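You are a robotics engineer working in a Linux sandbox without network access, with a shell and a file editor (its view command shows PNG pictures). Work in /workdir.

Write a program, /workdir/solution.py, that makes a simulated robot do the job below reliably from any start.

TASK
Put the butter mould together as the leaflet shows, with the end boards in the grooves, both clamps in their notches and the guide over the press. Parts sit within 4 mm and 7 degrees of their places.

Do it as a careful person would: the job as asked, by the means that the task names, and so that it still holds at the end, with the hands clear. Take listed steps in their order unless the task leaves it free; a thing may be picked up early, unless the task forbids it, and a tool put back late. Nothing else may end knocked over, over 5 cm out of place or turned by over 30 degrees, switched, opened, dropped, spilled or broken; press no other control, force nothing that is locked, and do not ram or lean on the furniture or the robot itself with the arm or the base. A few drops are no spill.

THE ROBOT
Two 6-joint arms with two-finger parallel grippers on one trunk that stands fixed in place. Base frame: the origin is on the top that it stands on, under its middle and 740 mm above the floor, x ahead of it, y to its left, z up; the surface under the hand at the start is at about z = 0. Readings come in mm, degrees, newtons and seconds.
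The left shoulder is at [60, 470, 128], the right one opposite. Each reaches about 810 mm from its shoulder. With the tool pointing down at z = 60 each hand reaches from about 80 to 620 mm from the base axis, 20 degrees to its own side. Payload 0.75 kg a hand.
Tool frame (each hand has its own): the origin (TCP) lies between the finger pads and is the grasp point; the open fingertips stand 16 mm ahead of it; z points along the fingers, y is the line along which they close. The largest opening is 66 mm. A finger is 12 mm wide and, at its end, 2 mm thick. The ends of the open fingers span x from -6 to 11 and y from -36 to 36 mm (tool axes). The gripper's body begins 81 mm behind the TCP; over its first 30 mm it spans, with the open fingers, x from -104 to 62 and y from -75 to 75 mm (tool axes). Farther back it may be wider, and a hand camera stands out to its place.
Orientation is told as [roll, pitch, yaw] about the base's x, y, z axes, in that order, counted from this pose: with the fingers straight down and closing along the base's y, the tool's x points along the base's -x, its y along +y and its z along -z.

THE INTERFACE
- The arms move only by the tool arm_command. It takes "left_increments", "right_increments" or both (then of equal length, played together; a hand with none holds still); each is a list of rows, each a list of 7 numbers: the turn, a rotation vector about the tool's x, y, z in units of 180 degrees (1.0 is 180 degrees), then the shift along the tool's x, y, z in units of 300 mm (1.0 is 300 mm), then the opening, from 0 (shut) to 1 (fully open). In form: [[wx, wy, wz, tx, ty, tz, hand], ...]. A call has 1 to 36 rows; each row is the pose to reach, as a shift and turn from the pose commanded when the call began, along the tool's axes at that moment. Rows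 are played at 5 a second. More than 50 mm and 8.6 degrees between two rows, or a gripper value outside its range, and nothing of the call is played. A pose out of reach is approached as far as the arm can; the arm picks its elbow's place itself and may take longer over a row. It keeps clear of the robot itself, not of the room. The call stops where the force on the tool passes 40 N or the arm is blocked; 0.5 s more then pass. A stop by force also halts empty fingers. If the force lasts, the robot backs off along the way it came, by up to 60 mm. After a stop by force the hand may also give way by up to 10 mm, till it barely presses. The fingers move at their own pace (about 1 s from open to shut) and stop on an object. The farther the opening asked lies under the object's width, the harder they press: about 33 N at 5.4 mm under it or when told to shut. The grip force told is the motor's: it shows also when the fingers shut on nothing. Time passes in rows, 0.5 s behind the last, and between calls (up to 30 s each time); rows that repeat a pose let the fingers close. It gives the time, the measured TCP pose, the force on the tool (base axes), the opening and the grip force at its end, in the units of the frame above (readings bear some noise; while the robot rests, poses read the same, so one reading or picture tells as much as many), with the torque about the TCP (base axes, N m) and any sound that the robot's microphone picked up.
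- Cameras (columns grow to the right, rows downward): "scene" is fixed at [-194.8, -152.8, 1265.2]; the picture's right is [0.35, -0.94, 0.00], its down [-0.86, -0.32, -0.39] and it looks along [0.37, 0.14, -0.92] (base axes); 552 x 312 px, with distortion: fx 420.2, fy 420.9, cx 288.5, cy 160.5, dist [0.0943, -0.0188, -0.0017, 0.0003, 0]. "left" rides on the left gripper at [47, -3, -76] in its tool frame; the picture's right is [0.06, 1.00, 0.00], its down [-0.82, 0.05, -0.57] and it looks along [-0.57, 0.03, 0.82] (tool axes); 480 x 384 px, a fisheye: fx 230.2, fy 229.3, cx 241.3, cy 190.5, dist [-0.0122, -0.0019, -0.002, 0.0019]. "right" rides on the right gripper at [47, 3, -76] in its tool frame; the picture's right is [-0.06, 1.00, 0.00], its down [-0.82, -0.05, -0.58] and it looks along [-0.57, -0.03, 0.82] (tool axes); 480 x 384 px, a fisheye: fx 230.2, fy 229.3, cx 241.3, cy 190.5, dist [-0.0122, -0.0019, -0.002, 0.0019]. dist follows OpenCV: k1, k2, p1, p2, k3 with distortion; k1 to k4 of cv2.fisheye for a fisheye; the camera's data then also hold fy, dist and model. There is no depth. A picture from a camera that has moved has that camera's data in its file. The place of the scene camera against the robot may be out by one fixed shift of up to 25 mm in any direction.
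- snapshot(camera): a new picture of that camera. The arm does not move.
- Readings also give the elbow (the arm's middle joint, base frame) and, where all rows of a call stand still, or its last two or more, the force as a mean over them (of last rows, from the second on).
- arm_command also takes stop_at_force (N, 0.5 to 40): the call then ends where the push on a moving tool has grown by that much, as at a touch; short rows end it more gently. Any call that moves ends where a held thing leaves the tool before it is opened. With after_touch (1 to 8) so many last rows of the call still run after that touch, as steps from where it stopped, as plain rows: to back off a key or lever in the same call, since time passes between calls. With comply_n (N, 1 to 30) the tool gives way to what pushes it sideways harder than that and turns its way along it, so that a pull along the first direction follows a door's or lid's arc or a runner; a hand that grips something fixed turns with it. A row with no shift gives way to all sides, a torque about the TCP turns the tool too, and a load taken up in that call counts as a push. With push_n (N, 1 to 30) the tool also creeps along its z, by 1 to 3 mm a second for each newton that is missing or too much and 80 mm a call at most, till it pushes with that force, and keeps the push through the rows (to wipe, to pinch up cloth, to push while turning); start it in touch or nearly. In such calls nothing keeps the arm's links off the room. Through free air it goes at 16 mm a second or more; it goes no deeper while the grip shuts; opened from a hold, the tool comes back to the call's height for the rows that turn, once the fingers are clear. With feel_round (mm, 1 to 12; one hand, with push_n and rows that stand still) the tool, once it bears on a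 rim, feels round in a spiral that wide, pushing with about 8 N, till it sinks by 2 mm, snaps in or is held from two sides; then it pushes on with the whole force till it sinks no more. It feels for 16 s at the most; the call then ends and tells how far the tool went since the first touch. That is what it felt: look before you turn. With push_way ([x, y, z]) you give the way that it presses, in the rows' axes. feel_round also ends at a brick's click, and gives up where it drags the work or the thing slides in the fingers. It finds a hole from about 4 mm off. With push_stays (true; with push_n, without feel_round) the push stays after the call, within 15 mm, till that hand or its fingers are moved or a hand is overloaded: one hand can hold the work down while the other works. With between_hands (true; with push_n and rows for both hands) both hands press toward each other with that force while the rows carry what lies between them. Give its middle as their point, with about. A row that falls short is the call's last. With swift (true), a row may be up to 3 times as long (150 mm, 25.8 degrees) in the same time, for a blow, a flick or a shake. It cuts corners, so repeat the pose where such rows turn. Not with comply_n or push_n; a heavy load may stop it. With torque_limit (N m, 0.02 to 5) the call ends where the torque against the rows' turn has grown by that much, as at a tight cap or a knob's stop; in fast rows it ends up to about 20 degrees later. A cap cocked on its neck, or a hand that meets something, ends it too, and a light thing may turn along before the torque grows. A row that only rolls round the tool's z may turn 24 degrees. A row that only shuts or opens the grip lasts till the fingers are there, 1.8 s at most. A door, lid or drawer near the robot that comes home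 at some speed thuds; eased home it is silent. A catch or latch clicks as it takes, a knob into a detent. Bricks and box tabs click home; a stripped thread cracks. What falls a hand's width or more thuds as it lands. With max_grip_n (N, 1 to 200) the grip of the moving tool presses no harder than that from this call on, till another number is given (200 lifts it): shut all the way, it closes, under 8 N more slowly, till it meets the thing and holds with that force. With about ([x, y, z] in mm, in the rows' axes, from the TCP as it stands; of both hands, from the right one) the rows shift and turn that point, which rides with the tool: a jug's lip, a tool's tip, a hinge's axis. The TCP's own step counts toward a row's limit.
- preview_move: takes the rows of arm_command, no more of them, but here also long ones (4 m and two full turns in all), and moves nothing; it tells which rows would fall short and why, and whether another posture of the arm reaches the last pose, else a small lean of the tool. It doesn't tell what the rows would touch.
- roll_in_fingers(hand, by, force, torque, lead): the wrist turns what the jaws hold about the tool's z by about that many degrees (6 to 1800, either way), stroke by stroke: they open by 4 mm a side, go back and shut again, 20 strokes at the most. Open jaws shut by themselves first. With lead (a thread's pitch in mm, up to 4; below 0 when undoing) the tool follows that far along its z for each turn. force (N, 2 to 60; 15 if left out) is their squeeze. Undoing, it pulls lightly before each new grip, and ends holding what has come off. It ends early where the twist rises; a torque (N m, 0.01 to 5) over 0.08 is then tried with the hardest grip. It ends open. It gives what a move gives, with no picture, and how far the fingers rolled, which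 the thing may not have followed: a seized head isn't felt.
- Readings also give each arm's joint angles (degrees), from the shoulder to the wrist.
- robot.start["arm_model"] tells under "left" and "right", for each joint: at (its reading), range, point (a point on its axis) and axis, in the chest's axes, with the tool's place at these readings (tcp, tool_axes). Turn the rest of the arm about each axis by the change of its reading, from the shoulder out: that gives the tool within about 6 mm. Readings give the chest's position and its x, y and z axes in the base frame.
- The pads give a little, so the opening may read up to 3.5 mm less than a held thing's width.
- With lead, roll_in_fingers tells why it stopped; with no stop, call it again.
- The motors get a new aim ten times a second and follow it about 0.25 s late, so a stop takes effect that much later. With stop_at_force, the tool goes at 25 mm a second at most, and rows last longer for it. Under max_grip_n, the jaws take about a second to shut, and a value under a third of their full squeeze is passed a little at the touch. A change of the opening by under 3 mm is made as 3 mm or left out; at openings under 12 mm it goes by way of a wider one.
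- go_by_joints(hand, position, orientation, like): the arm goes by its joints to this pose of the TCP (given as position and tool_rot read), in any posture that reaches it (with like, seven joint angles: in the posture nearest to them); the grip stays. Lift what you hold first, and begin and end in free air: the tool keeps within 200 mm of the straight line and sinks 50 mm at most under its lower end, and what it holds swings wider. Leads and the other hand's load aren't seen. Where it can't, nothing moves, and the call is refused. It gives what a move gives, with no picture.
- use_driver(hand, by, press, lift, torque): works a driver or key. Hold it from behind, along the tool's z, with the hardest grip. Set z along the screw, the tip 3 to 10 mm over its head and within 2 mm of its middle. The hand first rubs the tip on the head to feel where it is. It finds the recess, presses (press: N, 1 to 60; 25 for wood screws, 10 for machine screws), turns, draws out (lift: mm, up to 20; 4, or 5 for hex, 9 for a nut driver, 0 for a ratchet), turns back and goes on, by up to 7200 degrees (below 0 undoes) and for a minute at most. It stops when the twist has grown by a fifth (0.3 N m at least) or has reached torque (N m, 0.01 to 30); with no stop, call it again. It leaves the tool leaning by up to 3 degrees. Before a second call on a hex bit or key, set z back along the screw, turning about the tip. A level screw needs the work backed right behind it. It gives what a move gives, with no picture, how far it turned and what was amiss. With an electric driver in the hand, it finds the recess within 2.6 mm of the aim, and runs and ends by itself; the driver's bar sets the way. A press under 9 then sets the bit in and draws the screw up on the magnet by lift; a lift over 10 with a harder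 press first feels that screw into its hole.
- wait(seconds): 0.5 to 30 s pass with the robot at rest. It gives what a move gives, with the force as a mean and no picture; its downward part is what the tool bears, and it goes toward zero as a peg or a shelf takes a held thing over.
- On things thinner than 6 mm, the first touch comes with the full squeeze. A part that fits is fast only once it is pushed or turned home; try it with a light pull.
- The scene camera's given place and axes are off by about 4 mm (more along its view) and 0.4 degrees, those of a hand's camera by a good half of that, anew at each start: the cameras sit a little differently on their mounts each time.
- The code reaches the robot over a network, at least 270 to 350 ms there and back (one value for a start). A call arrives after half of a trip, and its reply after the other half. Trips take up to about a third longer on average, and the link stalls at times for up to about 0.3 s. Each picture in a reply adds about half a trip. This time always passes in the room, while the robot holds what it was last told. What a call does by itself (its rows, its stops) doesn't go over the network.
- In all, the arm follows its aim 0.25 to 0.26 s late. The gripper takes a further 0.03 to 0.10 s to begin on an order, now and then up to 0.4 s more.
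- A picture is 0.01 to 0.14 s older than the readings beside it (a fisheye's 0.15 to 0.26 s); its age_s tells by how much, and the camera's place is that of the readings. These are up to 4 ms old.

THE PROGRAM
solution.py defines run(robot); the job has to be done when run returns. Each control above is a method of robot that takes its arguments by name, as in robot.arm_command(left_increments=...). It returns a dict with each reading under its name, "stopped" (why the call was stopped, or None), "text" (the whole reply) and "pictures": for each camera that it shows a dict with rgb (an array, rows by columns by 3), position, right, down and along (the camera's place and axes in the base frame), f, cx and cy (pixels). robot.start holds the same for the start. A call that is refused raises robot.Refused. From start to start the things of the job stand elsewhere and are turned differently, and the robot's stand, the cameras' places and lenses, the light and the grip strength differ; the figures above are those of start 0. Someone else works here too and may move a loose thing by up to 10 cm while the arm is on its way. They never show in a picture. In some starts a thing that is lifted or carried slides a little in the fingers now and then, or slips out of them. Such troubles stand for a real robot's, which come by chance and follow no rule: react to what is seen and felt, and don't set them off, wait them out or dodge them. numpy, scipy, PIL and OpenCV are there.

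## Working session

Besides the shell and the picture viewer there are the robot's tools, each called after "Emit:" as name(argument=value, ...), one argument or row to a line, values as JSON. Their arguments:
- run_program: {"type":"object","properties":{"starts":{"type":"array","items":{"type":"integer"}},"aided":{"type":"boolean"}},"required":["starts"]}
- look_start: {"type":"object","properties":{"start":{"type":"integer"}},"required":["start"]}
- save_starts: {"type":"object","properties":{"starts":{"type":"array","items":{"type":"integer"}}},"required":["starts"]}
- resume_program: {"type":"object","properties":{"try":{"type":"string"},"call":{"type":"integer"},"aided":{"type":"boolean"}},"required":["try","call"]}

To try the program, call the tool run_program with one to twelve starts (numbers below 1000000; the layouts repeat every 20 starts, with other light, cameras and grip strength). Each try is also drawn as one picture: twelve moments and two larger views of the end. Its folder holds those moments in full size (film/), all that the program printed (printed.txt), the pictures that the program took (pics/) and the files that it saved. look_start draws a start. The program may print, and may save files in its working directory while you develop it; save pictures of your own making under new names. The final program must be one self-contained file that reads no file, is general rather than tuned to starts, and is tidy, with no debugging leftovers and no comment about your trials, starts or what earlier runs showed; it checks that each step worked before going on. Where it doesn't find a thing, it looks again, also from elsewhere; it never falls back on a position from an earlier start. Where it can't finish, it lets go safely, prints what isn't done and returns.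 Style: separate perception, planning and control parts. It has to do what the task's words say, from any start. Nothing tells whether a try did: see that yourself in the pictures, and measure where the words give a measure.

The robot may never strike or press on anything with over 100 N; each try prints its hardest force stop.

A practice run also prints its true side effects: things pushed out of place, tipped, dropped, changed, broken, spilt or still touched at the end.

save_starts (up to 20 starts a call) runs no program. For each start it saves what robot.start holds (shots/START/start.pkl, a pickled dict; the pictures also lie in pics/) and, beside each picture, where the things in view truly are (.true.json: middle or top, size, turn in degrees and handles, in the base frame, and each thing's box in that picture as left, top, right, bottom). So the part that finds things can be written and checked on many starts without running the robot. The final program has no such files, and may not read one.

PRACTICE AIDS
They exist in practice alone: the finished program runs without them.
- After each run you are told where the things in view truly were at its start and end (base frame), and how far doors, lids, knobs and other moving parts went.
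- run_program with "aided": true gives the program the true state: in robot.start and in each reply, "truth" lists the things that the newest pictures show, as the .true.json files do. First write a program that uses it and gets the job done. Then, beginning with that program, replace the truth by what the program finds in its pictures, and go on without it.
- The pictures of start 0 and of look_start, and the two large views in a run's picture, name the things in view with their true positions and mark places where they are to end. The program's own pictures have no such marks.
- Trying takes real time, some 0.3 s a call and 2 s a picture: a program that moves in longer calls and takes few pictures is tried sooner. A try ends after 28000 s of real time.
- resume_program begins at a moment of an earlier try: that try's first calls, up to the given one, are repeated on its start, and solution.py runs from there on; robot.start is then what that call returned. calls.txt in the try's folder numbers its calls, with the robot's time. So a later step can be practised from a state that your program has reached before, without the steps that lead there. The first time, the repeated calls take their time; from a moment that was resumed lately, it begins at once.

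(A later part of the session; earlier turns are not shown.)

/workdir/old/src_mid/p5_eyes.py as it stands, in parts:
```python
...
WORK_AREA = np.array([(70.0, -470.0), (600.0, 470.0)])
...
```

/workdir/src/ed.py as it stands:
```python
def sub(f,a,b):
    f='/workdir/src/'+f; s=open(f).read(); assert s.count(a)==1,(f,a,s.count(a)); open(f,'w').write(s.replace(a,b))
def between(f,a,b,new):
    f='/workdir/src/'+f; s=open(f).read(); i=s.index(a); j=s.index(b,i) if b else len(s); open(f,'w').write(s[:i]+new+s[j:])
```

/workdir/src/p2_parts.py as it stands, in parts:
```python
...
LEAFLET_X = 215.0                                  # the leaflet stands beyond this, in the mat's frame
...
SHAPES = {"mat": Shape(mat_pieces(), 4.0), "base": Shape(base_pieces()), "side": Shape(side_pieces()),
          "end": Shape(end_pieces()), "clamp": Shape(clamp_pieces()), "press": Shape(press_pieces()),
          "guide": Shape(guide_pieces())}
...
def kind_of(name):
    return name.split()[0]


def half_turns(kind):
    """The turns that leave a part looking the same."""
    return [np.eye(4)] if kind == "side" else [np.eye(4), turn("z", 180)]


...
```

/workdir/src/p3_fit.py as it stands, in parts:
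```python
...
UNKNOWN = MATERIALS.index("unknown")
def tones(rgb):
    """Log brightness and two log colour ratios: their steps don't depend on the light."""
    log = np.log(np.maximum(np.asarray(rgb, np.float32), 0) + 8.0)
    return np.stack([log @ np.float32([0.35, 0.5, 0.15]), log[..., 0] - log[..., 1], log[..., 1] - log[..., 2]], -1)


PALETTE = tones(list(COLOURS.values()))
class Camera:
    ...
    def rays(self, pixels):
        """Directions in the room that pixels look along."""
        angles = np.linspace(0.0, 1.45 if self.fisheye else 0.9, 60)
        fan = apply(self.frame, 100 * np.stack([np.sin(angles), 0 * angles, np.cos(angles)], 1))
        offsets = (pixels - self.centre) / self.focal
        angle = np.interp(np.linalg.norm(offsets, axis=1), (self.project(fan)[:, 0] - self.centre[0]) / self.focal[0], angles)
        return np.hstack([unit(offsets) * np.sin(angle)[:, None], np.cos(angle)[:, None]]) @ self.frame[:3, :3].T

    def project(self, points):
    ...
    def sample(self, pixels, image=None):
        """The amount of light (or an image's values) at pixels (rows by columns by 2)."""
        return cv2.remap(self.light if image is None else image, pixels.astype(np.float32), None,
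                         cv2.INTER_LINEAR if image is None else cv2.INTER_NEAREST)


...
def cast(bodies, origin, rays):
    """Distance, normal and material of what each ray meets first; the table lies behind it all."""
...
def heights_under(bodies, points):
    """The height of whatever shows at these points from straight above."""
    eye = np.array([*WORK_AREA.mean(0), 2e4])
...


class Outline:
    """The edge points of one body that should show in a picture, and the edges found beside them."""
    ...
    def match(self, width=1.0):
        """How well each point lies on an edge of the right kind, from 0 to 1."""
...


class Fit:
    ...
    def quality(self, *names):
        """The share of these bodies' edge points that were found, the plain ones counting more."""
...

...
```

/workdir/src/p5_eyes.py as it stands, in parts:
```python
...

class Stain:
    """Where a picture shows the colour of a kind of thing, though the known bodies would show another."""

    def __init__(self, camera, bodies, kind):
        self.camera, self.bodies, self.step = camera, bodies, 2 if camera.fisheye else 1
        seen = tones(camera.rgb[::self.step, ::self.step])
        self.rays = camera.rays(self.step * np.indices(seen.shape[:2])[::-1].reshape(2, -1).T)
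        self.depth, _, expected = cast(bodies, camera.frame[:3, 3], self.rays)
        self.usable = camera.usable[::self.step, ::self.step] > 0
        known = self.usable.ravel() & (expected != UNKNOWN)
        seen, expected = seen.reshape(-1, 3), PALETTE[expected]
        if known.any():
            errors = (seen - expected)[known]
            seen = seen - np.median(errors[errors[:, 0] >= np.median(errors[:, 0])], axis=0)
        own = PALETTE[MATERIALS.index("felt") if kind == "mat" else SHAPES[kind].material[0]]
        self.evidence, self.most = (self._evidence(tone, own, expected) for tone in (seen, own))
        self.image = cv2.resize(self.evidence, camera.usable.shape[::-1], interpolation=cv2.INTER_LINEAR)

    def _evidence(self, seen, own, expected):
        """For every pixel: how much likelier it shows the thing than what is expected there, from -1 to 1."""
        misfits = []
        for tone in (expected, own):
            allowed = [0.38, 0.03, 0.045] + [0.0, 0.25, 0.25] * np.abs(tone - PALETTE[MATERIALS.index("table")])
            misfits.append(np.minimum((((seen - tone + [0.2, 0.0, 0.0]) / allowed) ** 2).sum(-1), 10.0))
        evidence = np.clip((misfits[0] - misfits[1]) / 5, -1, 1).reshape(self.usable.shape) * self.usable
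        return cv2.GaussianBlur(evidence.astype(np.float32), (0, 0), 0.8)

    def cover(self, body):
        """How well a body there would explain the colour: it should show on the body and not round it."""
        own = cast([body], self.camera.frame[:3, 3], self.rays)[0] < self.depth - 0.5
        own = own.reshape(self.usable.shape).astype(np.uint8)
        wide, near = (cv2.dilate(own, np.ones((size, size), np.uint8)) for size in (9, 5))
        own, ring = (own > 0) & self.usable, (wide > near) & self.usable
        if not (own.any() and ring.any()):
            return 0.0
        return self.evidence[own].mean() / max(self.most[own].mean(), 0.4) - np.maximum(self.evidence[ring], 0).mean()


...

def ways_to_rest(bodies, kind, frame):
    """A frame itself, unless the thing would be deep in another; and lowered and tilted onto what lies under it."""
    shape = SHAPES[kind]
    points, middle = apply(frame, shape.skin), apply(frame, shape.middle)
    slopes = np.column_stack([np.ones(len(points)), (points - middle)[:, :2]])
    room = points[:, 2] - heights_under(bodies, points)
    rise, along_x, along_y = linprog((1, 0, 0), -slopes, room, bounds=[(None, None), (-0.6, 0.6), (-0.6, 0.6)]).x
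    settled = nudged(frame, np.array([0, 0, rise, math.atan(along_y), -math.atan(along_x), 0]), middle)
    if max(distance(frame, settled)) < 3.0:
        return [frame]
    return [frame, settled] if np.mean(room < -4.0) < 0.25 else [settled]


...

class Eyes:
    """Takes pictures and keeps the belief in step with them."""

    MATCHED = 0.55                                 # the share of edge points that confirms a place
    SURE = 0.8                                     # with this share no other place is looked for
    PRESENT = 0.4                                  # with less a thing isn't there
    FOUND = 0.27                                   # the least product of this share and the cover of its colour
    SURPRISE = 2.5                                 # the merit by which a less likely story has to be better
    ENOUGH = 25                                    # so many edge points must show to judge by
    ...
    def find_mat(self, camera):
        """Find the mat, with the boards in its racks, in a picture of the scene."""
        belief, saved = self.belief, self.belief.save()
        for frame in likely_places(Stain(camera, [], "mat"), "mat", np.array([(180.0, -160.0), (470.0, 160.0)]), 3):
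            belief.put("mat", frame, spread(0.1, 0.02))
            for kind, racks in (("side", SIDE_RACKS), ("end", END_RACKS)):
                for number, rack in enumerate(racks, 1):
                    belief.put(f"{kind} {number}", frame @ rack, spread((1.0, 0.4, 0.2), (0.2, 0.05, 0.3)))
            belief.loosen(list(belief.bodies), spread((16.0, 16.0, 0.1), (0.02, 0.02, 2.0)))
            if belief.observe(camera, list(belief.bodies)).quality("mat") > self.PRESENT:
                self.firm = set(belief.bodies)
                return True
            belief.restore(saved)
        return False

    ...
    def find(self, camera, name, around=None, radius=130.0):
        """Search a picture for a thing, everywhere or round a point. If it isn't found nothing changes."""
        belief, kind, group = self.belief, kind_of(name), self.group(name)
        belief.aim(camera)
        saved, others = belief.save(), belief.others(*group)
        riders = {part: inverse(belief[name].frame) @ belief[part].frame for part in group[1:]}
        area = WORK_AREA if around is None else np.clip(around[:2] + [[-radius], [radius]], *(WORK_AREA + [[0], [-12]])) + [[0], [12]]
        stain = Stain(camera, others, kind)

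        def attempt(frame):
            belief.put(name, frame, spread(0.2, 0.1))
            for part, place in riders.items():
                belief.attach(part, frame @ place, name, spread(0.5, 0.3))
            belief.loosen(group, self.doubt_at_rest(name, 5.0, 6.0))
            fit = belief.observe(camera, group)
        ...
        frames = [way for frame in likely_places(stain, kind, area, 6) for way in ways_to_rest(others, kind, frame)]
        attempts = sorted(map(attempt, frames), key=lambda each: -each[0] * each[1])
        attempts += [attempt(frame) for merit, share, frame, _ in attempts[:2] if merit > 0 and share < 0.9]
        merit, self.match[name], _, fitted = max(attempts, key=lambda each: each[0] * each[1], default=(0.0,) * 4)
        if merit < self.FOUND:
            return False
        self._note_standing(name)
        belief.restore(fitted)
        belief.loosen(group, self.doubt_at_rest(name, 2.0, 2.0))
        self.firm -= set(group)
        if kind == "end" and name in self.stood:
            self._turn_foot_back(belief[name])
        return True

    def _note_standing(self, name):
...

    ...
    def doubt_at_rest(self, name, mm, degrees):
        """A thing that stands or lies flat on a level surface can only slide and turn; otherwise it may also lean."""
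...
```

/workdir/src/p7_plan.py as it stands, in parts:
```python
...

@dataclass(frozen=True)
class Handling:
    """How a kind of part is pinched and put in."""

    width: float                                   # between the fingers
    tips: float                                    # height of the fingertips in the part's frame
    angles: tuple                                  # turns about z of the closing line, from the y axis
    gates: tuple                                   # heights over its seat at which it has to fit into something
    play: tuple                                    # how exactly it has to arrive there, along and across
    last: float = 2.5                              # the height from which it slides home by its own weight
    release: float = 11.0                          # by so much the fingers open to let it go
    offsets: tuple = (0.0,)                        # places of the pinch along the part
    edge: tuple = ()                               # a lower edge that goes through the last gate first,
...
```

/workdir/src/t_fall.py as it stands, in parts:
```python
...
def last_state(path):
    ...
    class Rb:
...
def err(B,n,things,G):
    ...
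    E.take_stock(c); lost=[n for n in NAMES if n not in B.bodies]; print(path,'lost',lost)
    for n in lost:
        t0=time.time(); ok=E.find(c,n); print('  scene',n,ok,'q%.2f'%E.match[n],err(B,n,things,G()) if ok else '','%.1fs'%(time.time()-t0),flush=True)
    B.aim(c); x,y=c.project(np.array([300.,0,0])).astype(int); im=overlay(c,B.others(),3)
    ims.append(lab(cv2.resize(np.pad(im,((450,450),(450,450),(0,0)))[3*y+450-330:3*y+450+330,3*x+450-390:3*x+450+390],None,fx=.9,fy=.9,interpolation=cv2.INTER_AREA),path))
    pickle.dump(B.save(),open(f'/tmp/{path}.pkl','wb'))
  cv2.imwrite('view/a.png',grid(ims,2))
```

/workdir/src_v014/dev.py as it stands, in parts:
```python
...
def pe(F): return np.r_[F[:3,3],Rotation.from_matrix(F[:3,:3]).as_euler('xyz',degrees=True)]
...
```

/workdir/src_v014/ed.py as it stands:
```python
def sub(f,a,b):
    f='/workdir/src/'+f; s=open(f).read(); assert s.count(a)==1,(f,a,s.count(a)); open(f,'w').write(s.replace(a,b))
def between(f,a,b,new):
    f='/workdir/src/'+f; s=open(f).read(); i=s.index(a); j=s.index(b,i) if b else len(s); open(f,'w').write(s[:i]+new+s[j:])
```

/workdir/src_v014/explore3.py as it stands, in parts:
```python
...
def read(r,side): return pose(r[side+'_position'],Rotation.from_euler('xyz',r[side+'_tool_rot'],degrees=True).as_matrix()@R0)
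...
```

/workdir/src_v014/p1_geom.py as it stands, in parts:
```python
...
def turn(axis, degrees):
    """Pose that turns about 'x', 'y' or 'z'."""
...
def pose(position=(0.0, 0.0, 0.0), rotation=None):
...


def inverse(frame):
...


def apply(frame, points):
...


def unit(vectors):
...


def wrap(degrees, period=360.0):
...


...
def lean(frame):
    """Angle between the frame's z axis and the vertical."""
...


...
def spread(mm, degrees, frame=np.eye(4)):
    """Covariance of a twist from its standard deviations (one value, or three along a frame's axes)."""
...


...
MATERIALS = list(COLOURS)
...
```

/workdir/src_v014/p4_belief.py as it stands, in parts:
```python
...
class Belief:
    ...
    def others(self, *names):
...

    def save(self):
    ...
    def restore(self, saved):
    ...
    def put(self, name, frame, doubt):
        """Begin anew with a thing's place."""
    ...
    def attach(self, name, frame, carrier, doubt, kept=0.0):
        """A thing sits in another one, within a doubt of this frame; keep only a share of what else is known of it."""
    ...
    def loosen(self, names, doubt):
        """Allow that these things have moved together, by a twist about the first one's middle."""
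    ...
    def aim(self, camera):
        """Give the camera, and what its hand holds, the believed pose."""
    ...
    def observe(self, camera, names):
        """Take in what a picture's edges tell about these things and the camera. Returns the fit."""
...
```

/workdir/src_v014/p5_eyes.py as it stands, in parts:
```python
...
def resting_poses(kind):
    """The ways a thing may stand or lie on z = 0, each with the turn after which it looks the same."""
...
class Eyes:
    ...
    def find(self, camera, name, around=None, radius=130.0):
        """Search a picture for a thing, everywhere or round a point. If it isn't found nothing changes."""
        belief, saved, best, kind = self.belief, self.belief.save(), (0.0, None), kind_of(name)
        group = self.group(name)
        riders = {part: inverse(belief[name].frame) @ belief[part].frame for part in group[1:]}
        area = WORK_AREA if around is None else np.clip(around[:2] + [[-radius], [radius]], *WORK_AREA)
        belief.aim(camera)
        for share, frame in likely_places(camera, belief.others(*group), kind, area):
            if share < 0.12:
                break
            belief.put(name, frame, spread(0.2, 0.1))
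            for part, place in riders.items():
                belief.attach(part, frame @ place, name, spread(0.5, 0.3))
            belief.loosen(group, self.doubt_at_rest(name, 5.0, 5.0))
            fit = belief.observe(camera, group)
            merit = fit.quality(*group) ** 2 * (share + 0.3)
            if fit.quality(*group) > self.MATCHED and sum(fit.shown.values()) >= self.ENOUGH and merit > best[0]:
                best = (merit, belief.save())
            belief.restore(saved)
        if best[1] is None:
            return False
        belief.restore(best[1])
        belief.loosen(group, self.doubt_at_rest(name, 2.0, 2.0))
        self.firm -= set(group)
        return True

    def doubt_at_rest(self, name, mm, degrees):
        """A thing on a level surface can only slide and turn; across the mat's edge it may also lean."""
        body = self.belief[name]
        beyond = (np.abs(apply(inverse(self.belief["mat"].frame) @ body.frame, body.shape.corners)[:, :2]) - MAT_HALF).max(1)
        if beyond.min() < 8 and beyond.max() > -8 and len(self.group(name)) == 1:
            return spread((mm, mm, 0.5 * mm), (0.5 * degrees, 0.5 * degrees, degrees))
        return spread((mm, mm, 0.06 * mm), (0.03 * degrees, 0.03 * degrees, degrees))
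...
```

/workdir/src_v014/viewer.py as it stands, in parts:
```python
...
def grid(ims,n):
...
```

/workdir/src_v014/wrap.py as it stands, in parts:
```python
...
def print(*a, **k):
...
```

View /workdir/view/a.png

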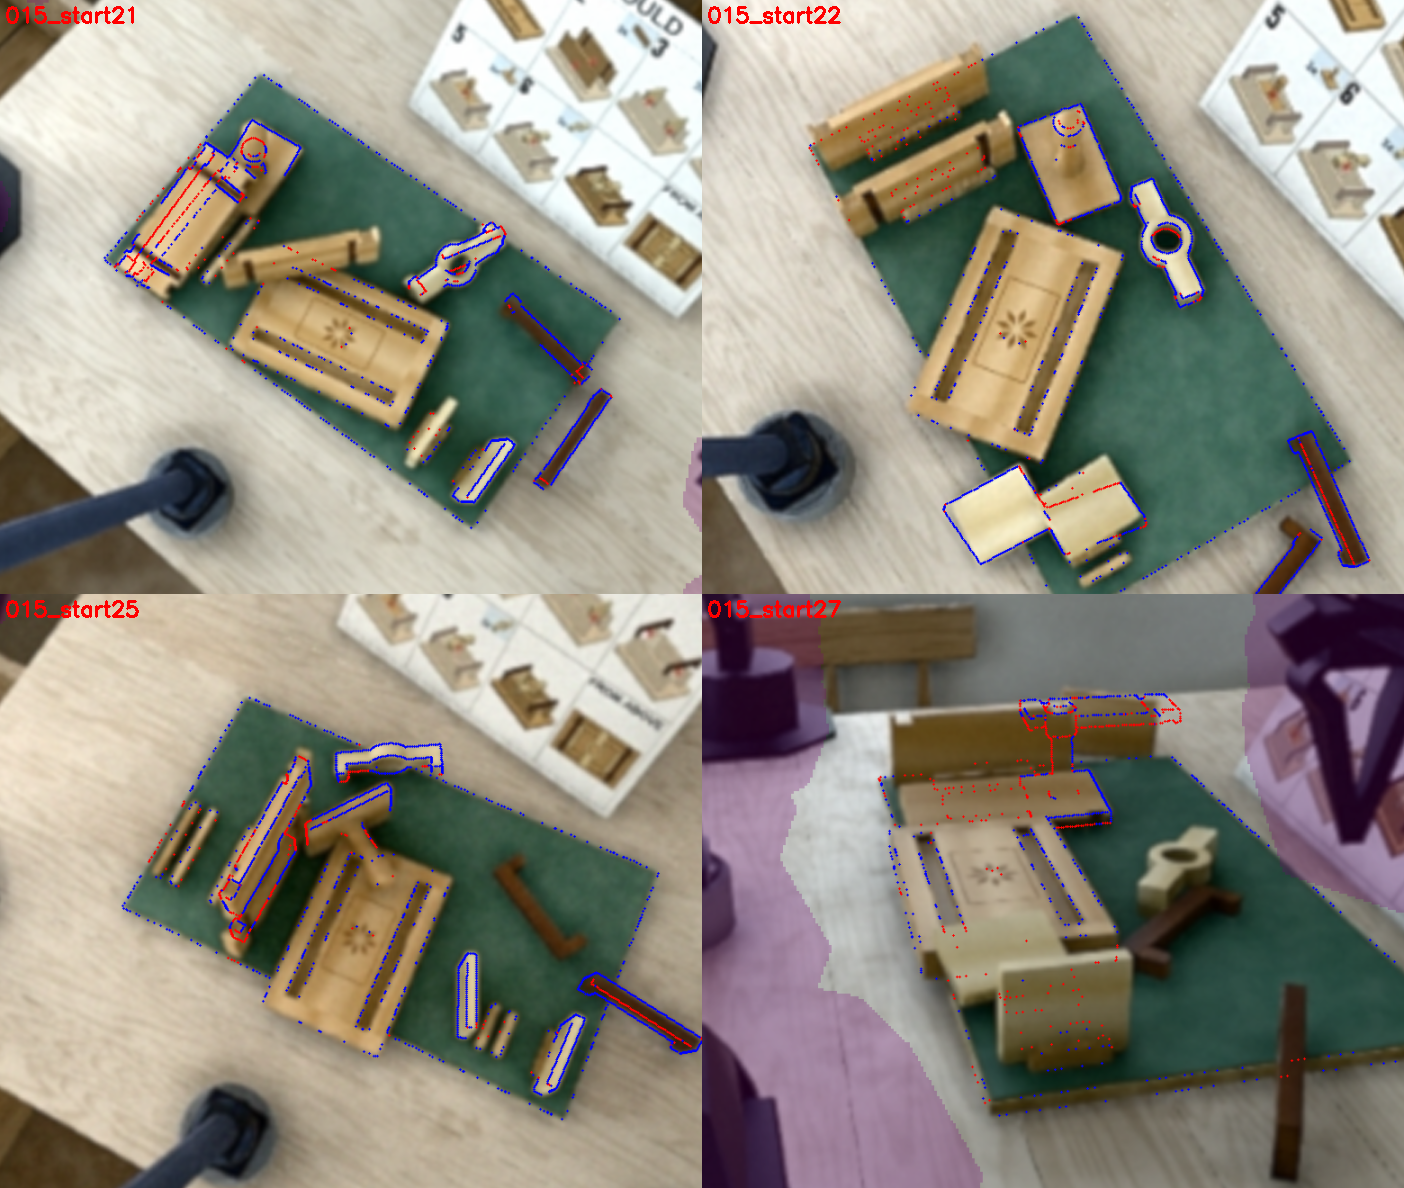

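```bash
cd /workdir && cat > /tmp/e2.py <<'E'
exec(open('src/ed.py').read())
between('p5_eyes.py','    def cover(self','def ways_to_rest','''    def explained(self, body):
        """How much of the colour a body there would explain; and as a share, less what shows round the body."""
        depth = cast([body], self.camera.frame[:3, 3], self.rays)[0]
        own = (depth < cast([], self.camera.frame[:3, 3], self.rays)[0]).reshape(self.usable.shape)
        wide, near = (cv2.dilate(own.astype(np.uint8), np.ones((size, size), np.uint8)) for size in (9, 5))
        front = (depth < self.depth).reshape(own.shape) & own
        amount, most = float(self.evidence[front].sum()), max(self.most[front].sum(), 0.4 * own.sum(), 1.0)
        ring = np.maximum(self.evidence[(wide > near) & self.usable], 0.0)
        return amount, amount / most - ring.sum() / max(len(ring), 1)


def likely_places(stain, kind, area):
    """For each way a thing may rest, the few frames in an area at which most of its colour shows."""
    shape, camera = SHAPES[kind], stain.camera
    step = 12.0 if kind == "mat" else 6.0
    spots = np.stack(np.meshgrid(*(np.arange(low, high + step, step) for low, high in area.T), [0.0]), -1)[:, :, 0]
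    spots[..., 2] = cv2.medianBlur(np.rint(heights_under(stain.bodies, spots)).astype(np.uint8), 9)
    spots = spots.reshape(-1, 3)
    for mat in (body for body in stain.bodies if body.kind == "mat"):
        near = cv2.dilate(stain.image, np.ones((31, 31) if camera.fisheye else (9, 9), np.uint8))
        near = camera.sample(camera.project(spots + (0, 0, 12))[None], near)[0] > 0.3
        spots = spots[near & (apply(inverse(mat.frame), spots)[:, 0] < LEAFLET_X)]
    skin = shape.skin[np.random.default_rng(0).permutation(len(shape.skin))[:150 if kind == "mat" else 70]]
    size, sights, places = shape.high - shape.low, unit(spots - camera.frame[:3, 3]), []
    for number, rest in enumerate(resting_poses(kind) if len(spots) else ()):
        turned = [turn("z", yaw) @ rest for yaw in (range(-24, 25, 3) if kind == "mat" else range(0, 360, 10))]
        shares = np.array([camera.sample(camera.project(spots[:, None] + apply(frame, skin)), stain.image).mean(1)
                           for frame in turned])
        areas = np.array([np.abs(sights @ frame[:3, :3]) @ (size.prod() / size) for frame in turned])
        wanted = len(places) + (2 if number else 4)
        for way, spot in zip(*np.unravel_index(np.argsort(-shares * np.sqrt(areas), axis=None)[:500], shares.shape)):
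            frame = pose(spots[spot]) @ turned[way]
            if shares[way, spot] < 0.1 or len(places) == wanted:
                break
            if not any(np.abs(apply(frame @ half, skin[:12]) - apply(other, skin[:12])).max() < 20
                       for other in places for half in half_turns(kind)):
                places.append(frame)
    return places


''')
sub('p5_eyes.py','''np.array([(180.0, -160.0), (470.0, 160.0)]), 3):''','''np.array([(180.0, -160.0), (470.0, 160.0)])):''')
between('p5_eyes.py','''        area = WORK_AREA if around is None''','''        belief.loosen(group, self.doubt_at_rest(name, 2.0, 2.0))''','''        area = WORK_AREA if around is None else np.clip(around[:2] + [[-radius], [radius]], *WORK_AREA)
        stain = Stain(camera, others, kind)

        def attempt(frame):
            belief.put(name, frame, spread(0.2, 0.1))
            for part, place in riders.items():
                belief.attach(part, frame @ place, name, spread(0.5, 0.3))
            belief.loosen(group, self.doubt_at_rest(name, 5.0, 6.0))
            fit = belief.observe(camera, group)
            share = fit.quality(*group) * (sum(fit.shown.values()) >= 3 * self.ENOUGH)
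            amount, cover = stain.explained(belief[name])
            usual = 1.0 if lean(frame) < 135 else 0.8
            sighting = Sighting(usual * share ** 2 * amount, share, cover, belief[name].frame, belief.save())
            belief.restore(saved)
            belief.aim(camera)
            return sighting

        sightings = [attempt(way) for frame in likely_places(stain, kind, area) for way in ways_to_rest(others, kind, frame)]
        sightings += [attempt(each.frame) for each in sorted(sightings, key=lambda each: -each.merit)[:3] if each.share < 0.9]
        sightings = [each for each in sightings if each.share > self.MATCHED and each.share * each.cover > self.FOUND]
        if not sightings:
            return False
        best = max(sightings, key=lambda each: each.merit)
        self.match[name] = best.share
        self._note_standing(name)
        belief.restore(best.belief)
''')
sub('p5_eyes.py','''class Eyes:''','''@dataclass(frozen=True)
class Sighting:
    """A place where a thing might be."""

    merit: float
    share: float                                   # of its edge points that were found
    cover: float                                   # how well its colour shows there
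    frame: np.ndarray
    belief: tuple                                  # what would then be believed


class Eyes:''')
E
python3 /tmp/e2.py; python3 - <<'E'
s=open('/workdir/src/t_fall.py').read()
s=s.replace("""    for n in lost:
        t0=time.time(); ok=E.find(c,n); print('  scene',n,ok,'q%.2f'%E.match[n],err(B,n,things,G()) if ok else '','%.1fs'%(time.time()-t0),flush=True)
""","""    for rnd in range(2):
      out=''
      for n in lost:
        B.bodies.pop(n,None); t0=time.time(); ok=E.find(c,n); out+=' | %s %s %.0fs'%(n,'q%.2f '%E.match[n]+err(B,n,things,G()) if ok else '--',time.time()-t0)
      print(out,flush=True)
""")
s=s.replace("cv2.imwrite('view/a.png'","cv2.imwrite(os.environ.get('OUT','view/a.png')")
open('/workdir/src/t_fall.py','w').write(s)
E
export OMP_NUM_THREADS=1; (OUT=/tmp/a1.png python3 src/t_fall.py 015_start21 015_start22 > /tmp/o1 & OUT=/tmp/a2.png python3 src/t_fall.py 015_start25 015_start27 >/tmp/o2; wait); cat /tmp/o1 /tmp/o2; python3 -c "
import cv2,numpy as np; cv2.imwrite('view/a.png',np.vstack([cv2.imread('/tmp/a1.png'),cv2.imread('/tmp/a2.png')]))"
```

```text
015_start21 lost ['side 1', 'side 2', 'end 1', 'end 2', 'clamp 1', 'press', 'guide']
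 | side 1 q0.77 d2 lean 97/90 4s | side 2 q0.90 d1 lean 1/0 4s | end 1 q0.80 d223 lean 0/0 2s | end 2 q0.99 d2 lean 11/12 2s | clamp 1 q0.93 d1 lean 0/0 2s | press q0.92 d11 lean 5/7 3s | guide q0.85 d41 lean 47/43 3s
 | side 1 q0.89 d12 lean 95/90 4s | side 2 q0.90 d1 lean 1/0 3s | end 1 -- 2s | end 2 q0.99 d2 lean 11/12 2s | clamp 1 q0.93 d1 lean 0/0 2s | press q0.91 d9 lean 4/7 4s | guide q0.91 d3 lean 41/43 3s
015_start22 lost ['side 1', 'side 2', 'end 1', 'end 2', 'clamp 1', 'press', 'guide']
 | side 1 -- 4s | side 2 -- 4s | end 1 q0.84 d7 lean 90/90 2s | end 2 q0.97 d2 lean 101/78 2s | clamp 1 q0.99 d1 lean 90/90 2s | press q0.90 d2 lean 0/0 3s | guide q0.90 d5 lean 8/0 3s
 | side 1 q0.89 d7 lean 1/0 4s | side 2 q0.93 d3 lean 1/0 4s | end 1 q0.89 d9 lean 91/90 2s | end 2 q0.98 d2 lean 82/78 2s | clamp 1 q0.99 d1 lean 90/90 2s | press q0.91 d3 lean 1/0 3s | guide q0.89 d1 lean 0/0 3s
015_start25 lost ['side 1', 'side 2', 'end 1', 'end 2', 'clamp 1', 'press', 'guide']
 | side 1 q0.72 d55 lean 7/0 4s | side 2 -- 4s | end 1 q0.97 d1 lean 0/0 2s | end 2 q0.80 d290 lean 16/0 2s | clamp 1 -- 2s | press q0.81 d5 lean 77/87 4s | guide q0.82 d14 lean 41/90 4s
 | side 1 q0.73 d46 lean 3/0 4s | side 2 -- 4s | end 1 q0.98 d1 lean 1/0 2s | end 2 q0.96 d1 lean 0/0 2s | clamp 1 q0.60 d304 lean 0/90 2s | press q0.84 d4 lean 79/87 4s | guide q0.92 d1 lean 87/90 4s
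015_start27 lost ['side 1', 'side 2', 'end 1', 'end 2', 'clamp 1', 'clamp 2', 'press', 'guide']
 | side 1 q0.87 d11 lean 103/103 7s | side 2 q0.61 d273 lean 90/0 5s | end 1 -- 4s | end 2 -- 4s | clamp 1 -- 4s | clamp 2 -- 4s | press q0.64 d571 lean 15/104 6s | guide -- 7s
 | side 1 q0.62 d18 lean 94/103 6s | side 2 q0.61 d274 lean 90/0 5s | end 1 -- 3s | end 2 -- 3s | clamp 1 -- 4s | clamp 2 -- 4s | press -- 6s | guide -- 7s
```

View /workdir/view/a.png

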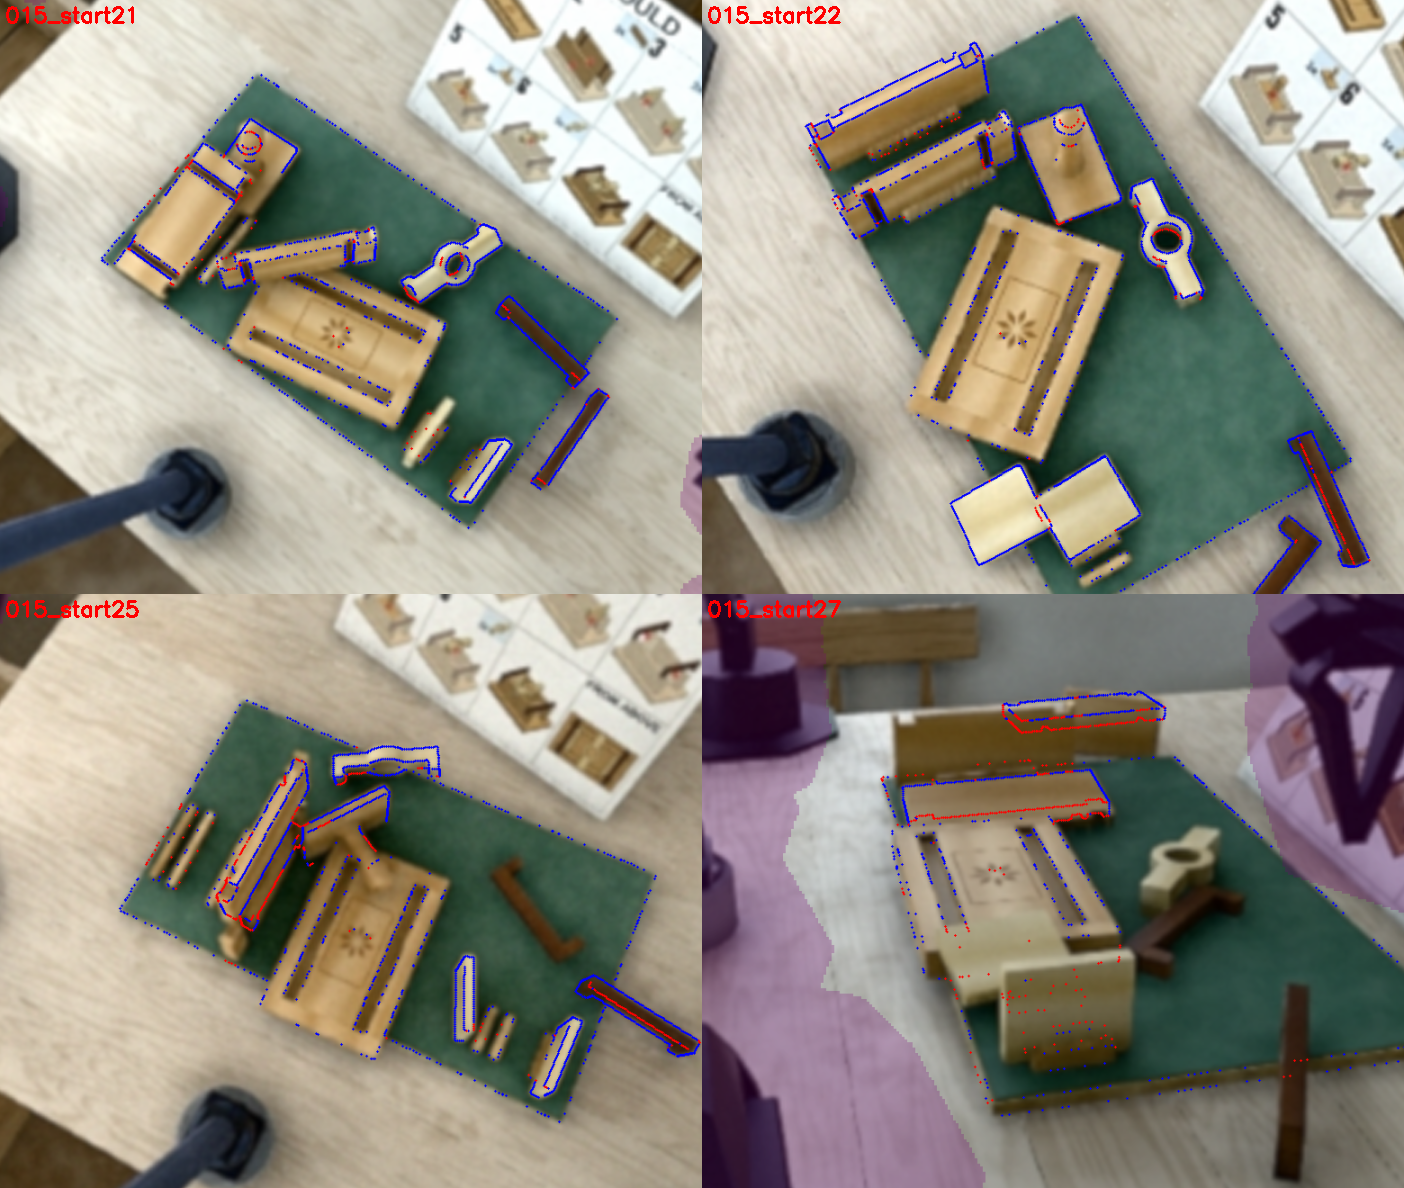

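```bash
cd /workdir && export OMP_NUM_THREADS=1; cat > /tmp/t.py <<'E'
__name__='x'
exec(open('src/t_fall.py').read())
ims=[]
for path,n in (('015_start21','end 1'),('015_start25','clamp 1'),('015_start27','clamp 1'),('015_start27','end 1')):
    R,c,things=last_state(path); B,E=R.B,R.E; B.restore(pickle.load(open(f'/tmp/{path}.pkl','rb'))); B.bodies.pop(n,None); B.aim(c)
    st=Stain(c,B.others(),kind_of(n)); im=np.clip(128+127*st.image,0,255).astype(np.uint8)[...,None].repeat(3,2); im=cv2.resize(im,None,fx=1.4,fy=1.4)
    for k,f in enumerate(likely_places(st,kind_of(n),WORK_AREA)):
        px=c.project(apply(f,SHAPES[kind_of(n)].corners))*1.4; cv2.polylines(im,[cv2.convexHull(px.astype(np.int32))],True,(0,0,255) if k<4 else (0,200,0),1)
    ims.append(lab(im,path+n)); print(pe(c.frame)[:3], c.focal)
cv2.imwrite('view/a.png',grid(ims,2))
E
python3 /tmp/t.py
```

```text
[ -27.13 -225.72 1312.44] [420.2 420.9]
[ -13.49 -117.1   990.04] [328.6 329.1]
[  84.81 -800.31  409.73] [420.2 420.9]
[  84.81 -800.31  409.73] [420.2 420.9]
```

View /workdir/view/a.png

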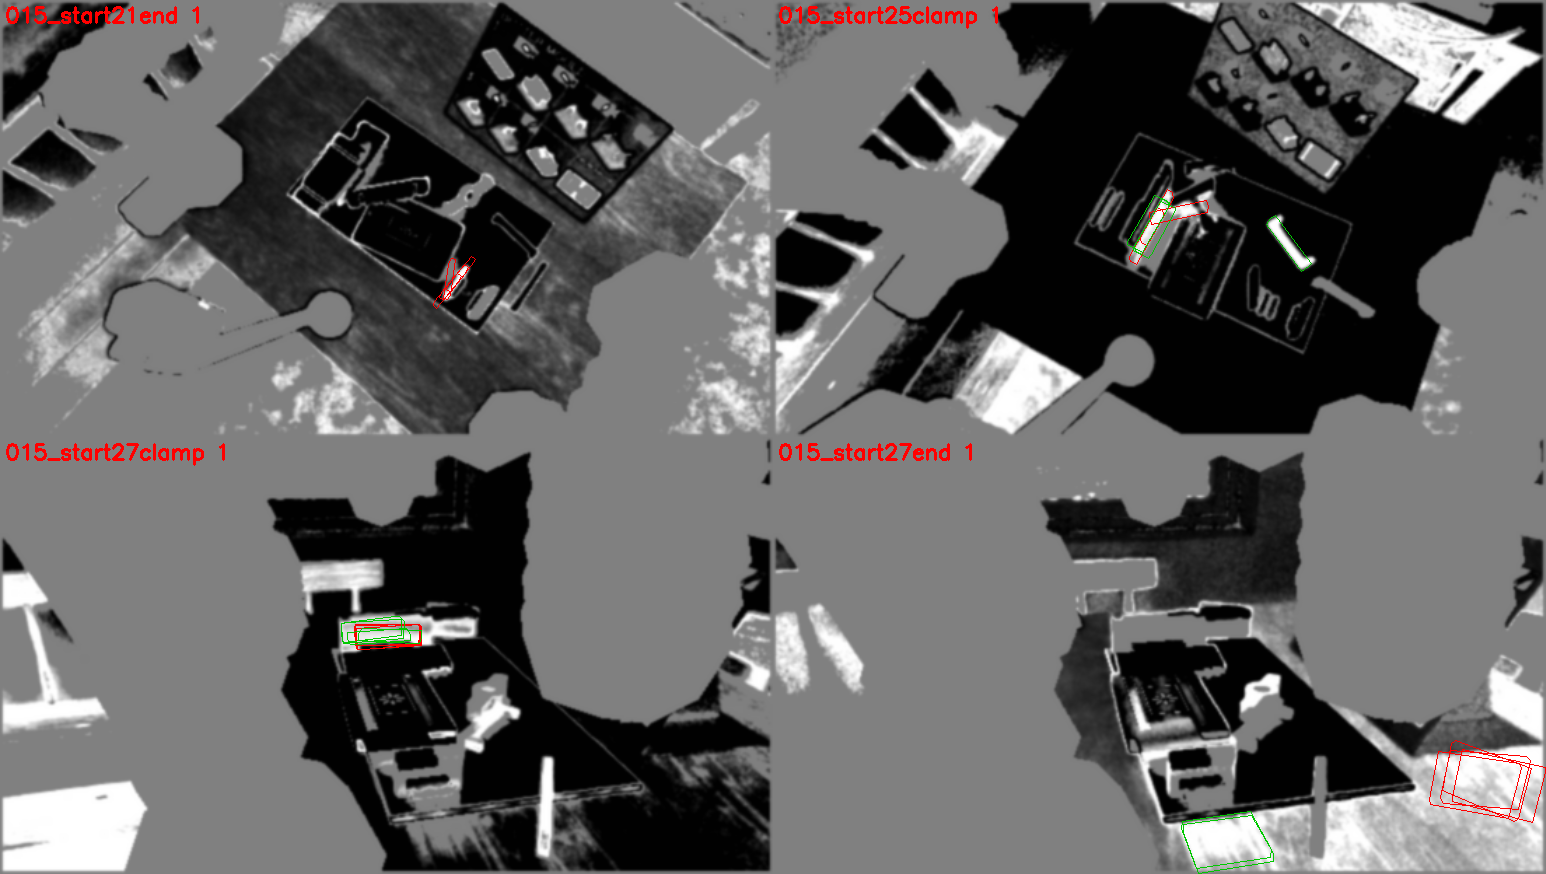

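```bash
cd /workdir && cat > /tmp/e3.py <<'E'
exec(open('src/ed.py').read())
between('p5_eyes.py','class Stain:','    def explained(','''class Stain:
    """Where a picture shows the colour of a kind of thing, though the known bodies would show another."""

    WOODS = [MATERIALS.index(material) for material in ("wood", "pale", "dark")]

    def __init__(self, camera, bodies, kind):
        self.camera, self.bodies, self.step = camera, bodies, 2 if camera.fisheye else 1
        seen = tones(camera.rgb[::self.step, ::self.step])
        self.rays = camera.rays(self.step * np.indices(seen.shape[:2])[::-1].reshape(2, -1).T)
        self.depth, _, self.expected = cast(bodies, camera.frame[:3, 3], self.rays)
        self.usable = camera.usable[::self.step, ::self.step] > 0
        self.own = MATERIALS.index("felt") if kind == "mat" else SHAPES[kind].material[0]
        seen, known = seen.reshape(-1, 3), self.usable.ravel() & (self.expected != UNKNOWN)
        if known.any():
            errors = (seen - PALETTE[self.expected])[known]
            seen = seen - np.median(errors[errors[:, 0] >= np.median(errors[:, 0])], axis=0)
        self.evidence, self.most = self._evidence(seen), self._evidence(np.tile(PALETTE[self.own], (len(seen), 1)))
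        self.image = cv2.resize(self.evidence, camera.usable.shape[::-1], interpolation=cv2.INTER_LINEAR)

    @staticmethod
    def _misfit(seen, material):
        """How unlike a material the tones are, allowing for shade."""
        error, vivid = seen - PALETTE[material], np.abs(PALETTE[material] - PALETTE[MATERIALS.index("table")])
        shade = np.clip(error[:, :1], -0.7, 0.0) * np.where(np.asarray(material)[..., None] < MATERIALS.index("felt"), Outline.SHADOW, (1, 0, 0))
        allowed = [0.3, 0.03, 0.045] + [0.0, 0.25, 0.25] * vivid + 0.15 * np.abs(shade)
        return np.minimum((((error - shade) / allowed) ** 2).sum(1) + (shade[:, 0] / 0.7) ** 2, 10.0)

    def _evidence(self, seen):
        """For every pixel: how much likelier it shows the thing than what is expected there, from -1 to 1."""
        rivals = [self._misfit(seen, self.expected)] + [self._misfit(seen, wood) + 3.0 for wood in self.WOODS if wood != self.own]
        evidence = np.clip((np.min(rivals, axis=0) - self._misfit(seen, self.own)) / 4, -1, 1).reshape(self.usable.shape)
        return cv2.GaussianBlur((evidence * self.usable).astype(np.float32), (0, 0), 0.8)

''')
between('p5_eyes.py','''        turned = [turn("z", yaw) @ rest for yaw''','def ways_to_rest','''        period = 180 if kind != "side" and abs(rest[2, 2]) > 0.99 else 360
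        yaws = np.arange(-24, 25, 3) if kind == "mat" else np.arange(0, period, 10)
        turned = [turn("z", yaw) @ rest for yaw in yaws]
        shares = np.array([camera.sample(camera.project(spots[:, None] + apply(frame, skin)), stain.image).mean(1)
                           for frame in turned])
        areas = np.array([np.abs(sights @ frame[:3, :3]) @ (size.prod() / size) for frame in turned])
        scores = shares * (shares > 0.1) * np.sqrt(areas)
        for _ in range(3 if number else 4):
            way, spot = np.unravel_index(scores.argmax(), scores.shape)
            if scores[way, spot] > 0:
                places.append(pose(spots[spot]) @ turned[way])
            apart = np.linalg.norm(spots - spots[spot], axis=1)
            scores *= np.where(apart < 50, 0.8, 1.0) * ~np.outer(np.abs(wrap(yaws - yaws[way], period)) < 25, apart < 20)
    return places


''')
E
python3 /tmp/e3.py; export OMP_NUM_THREADS=1; python3 /tmp/t.py >/dev/null;  (OUT=/tmp/a1.png python3 src/t_fall.py 015_start21 015_start22 > /tmp/o1 & OUT=/tmp/a2.png python3 src/t_fall.py 015_start25 015_start27 >/tmp/o2; wait); cat /tmp/o1 /tmp/o2 | grep -v lost
```

```text
 | side 1 q0.78 d7 lean 84/90 4s | side 2 q0.90 d1 lean 1/0 4s | end 1 q0.99 d2 lean 11/12 3s | end 2 q0.80 d222 lean 0/0 3s | clamp 1 q0.93 d1 lean 0/0 1s | press q0.92 d8 lean 7/7 3s | guide q0.92 d3 lean 42/43 5s
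 | side 1 q0.89 d11 lean 95/90 4s | side 2 q0.90 d1 lean 1/0 3s | end 1 q0.99 d2 lean 11/12 3s | end 2 -- 2s | clamp 1 q0.93 d1 lean 0/0 1s | press q0.92 d10 lean 3/7 3s | guide q0.91 d3 lean 41/43 5s
 | side 1 q0.91 d3 lean 1/0 4s | side 2 q0.89 d3 lean 1/0 3s | end 1 q0.88 d2 lean 87/78 3s | end 2 q0.98 d6 lean 94/90 2s | clamp 1 q0.99 d1 lean 90/90 2s | press q0.93 d8 lean 1/0 3s | guide q0.88 d1 lean 0/0 4s
 | side 1 q0.92 d3 lean 1/0 3s | side 2 q0.89 d3 lean 1/0 4s | end 1 q0.97 d2 lean 78/78 3s | end 2 q0.89 d9 lean 91/90 2s | clamp 1 q0.99 d1 lean 90/90 2s | press q0.90 d2 lean 0/0 3s | guide q0.89 d1 lean 0/0 5s
 | side 1 -- 3s | side 2 -- 3s | end 1 q0.98 d1 lean 0/0 2s | end 2 q0.96 d1 lean 1/0 2s | clamp 1 q0.99 d1 lean 90/90 2s | press -- 3s | guide q0.92 d2 lean 86/90 4s
 | side 1 q0.57 d11 lean 12/0 4s | side 2 q0.70 d78 lean 4/0 3s | end 1 q0.98 d1 lean 1/0 2s | end 2 q0.97 d1 lean 1/0 3s | clamp 1 q0.99 d1 lean 90/90 2s | press -- 3s | guide q0.92 d2 lean 86/90 4s
 | side 1 q0.59 d250 lean 90/0 5s | side 2 q0.86 d8 lean 102/103 6s | end 1 q0.87 d2 lean 1/0 3s | end 2 -- 4s | clamp 1 -- 3s | clamp 2 -- 3s | press -- 4s | guide q0.79 d1 lean 0/0 7s
 | side 1 q0.58 d250 lean 90/0 4s | side 2 q0.63 d27 lean 91/103 5s | end 1 q0.70 d52 lean 79/76 3s | end 2 -- 3s | clamp 1 -- 3s | clamp 2 -- 3s | press -- 4s | guide q0.79 d0 lean 0/0 6s
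```

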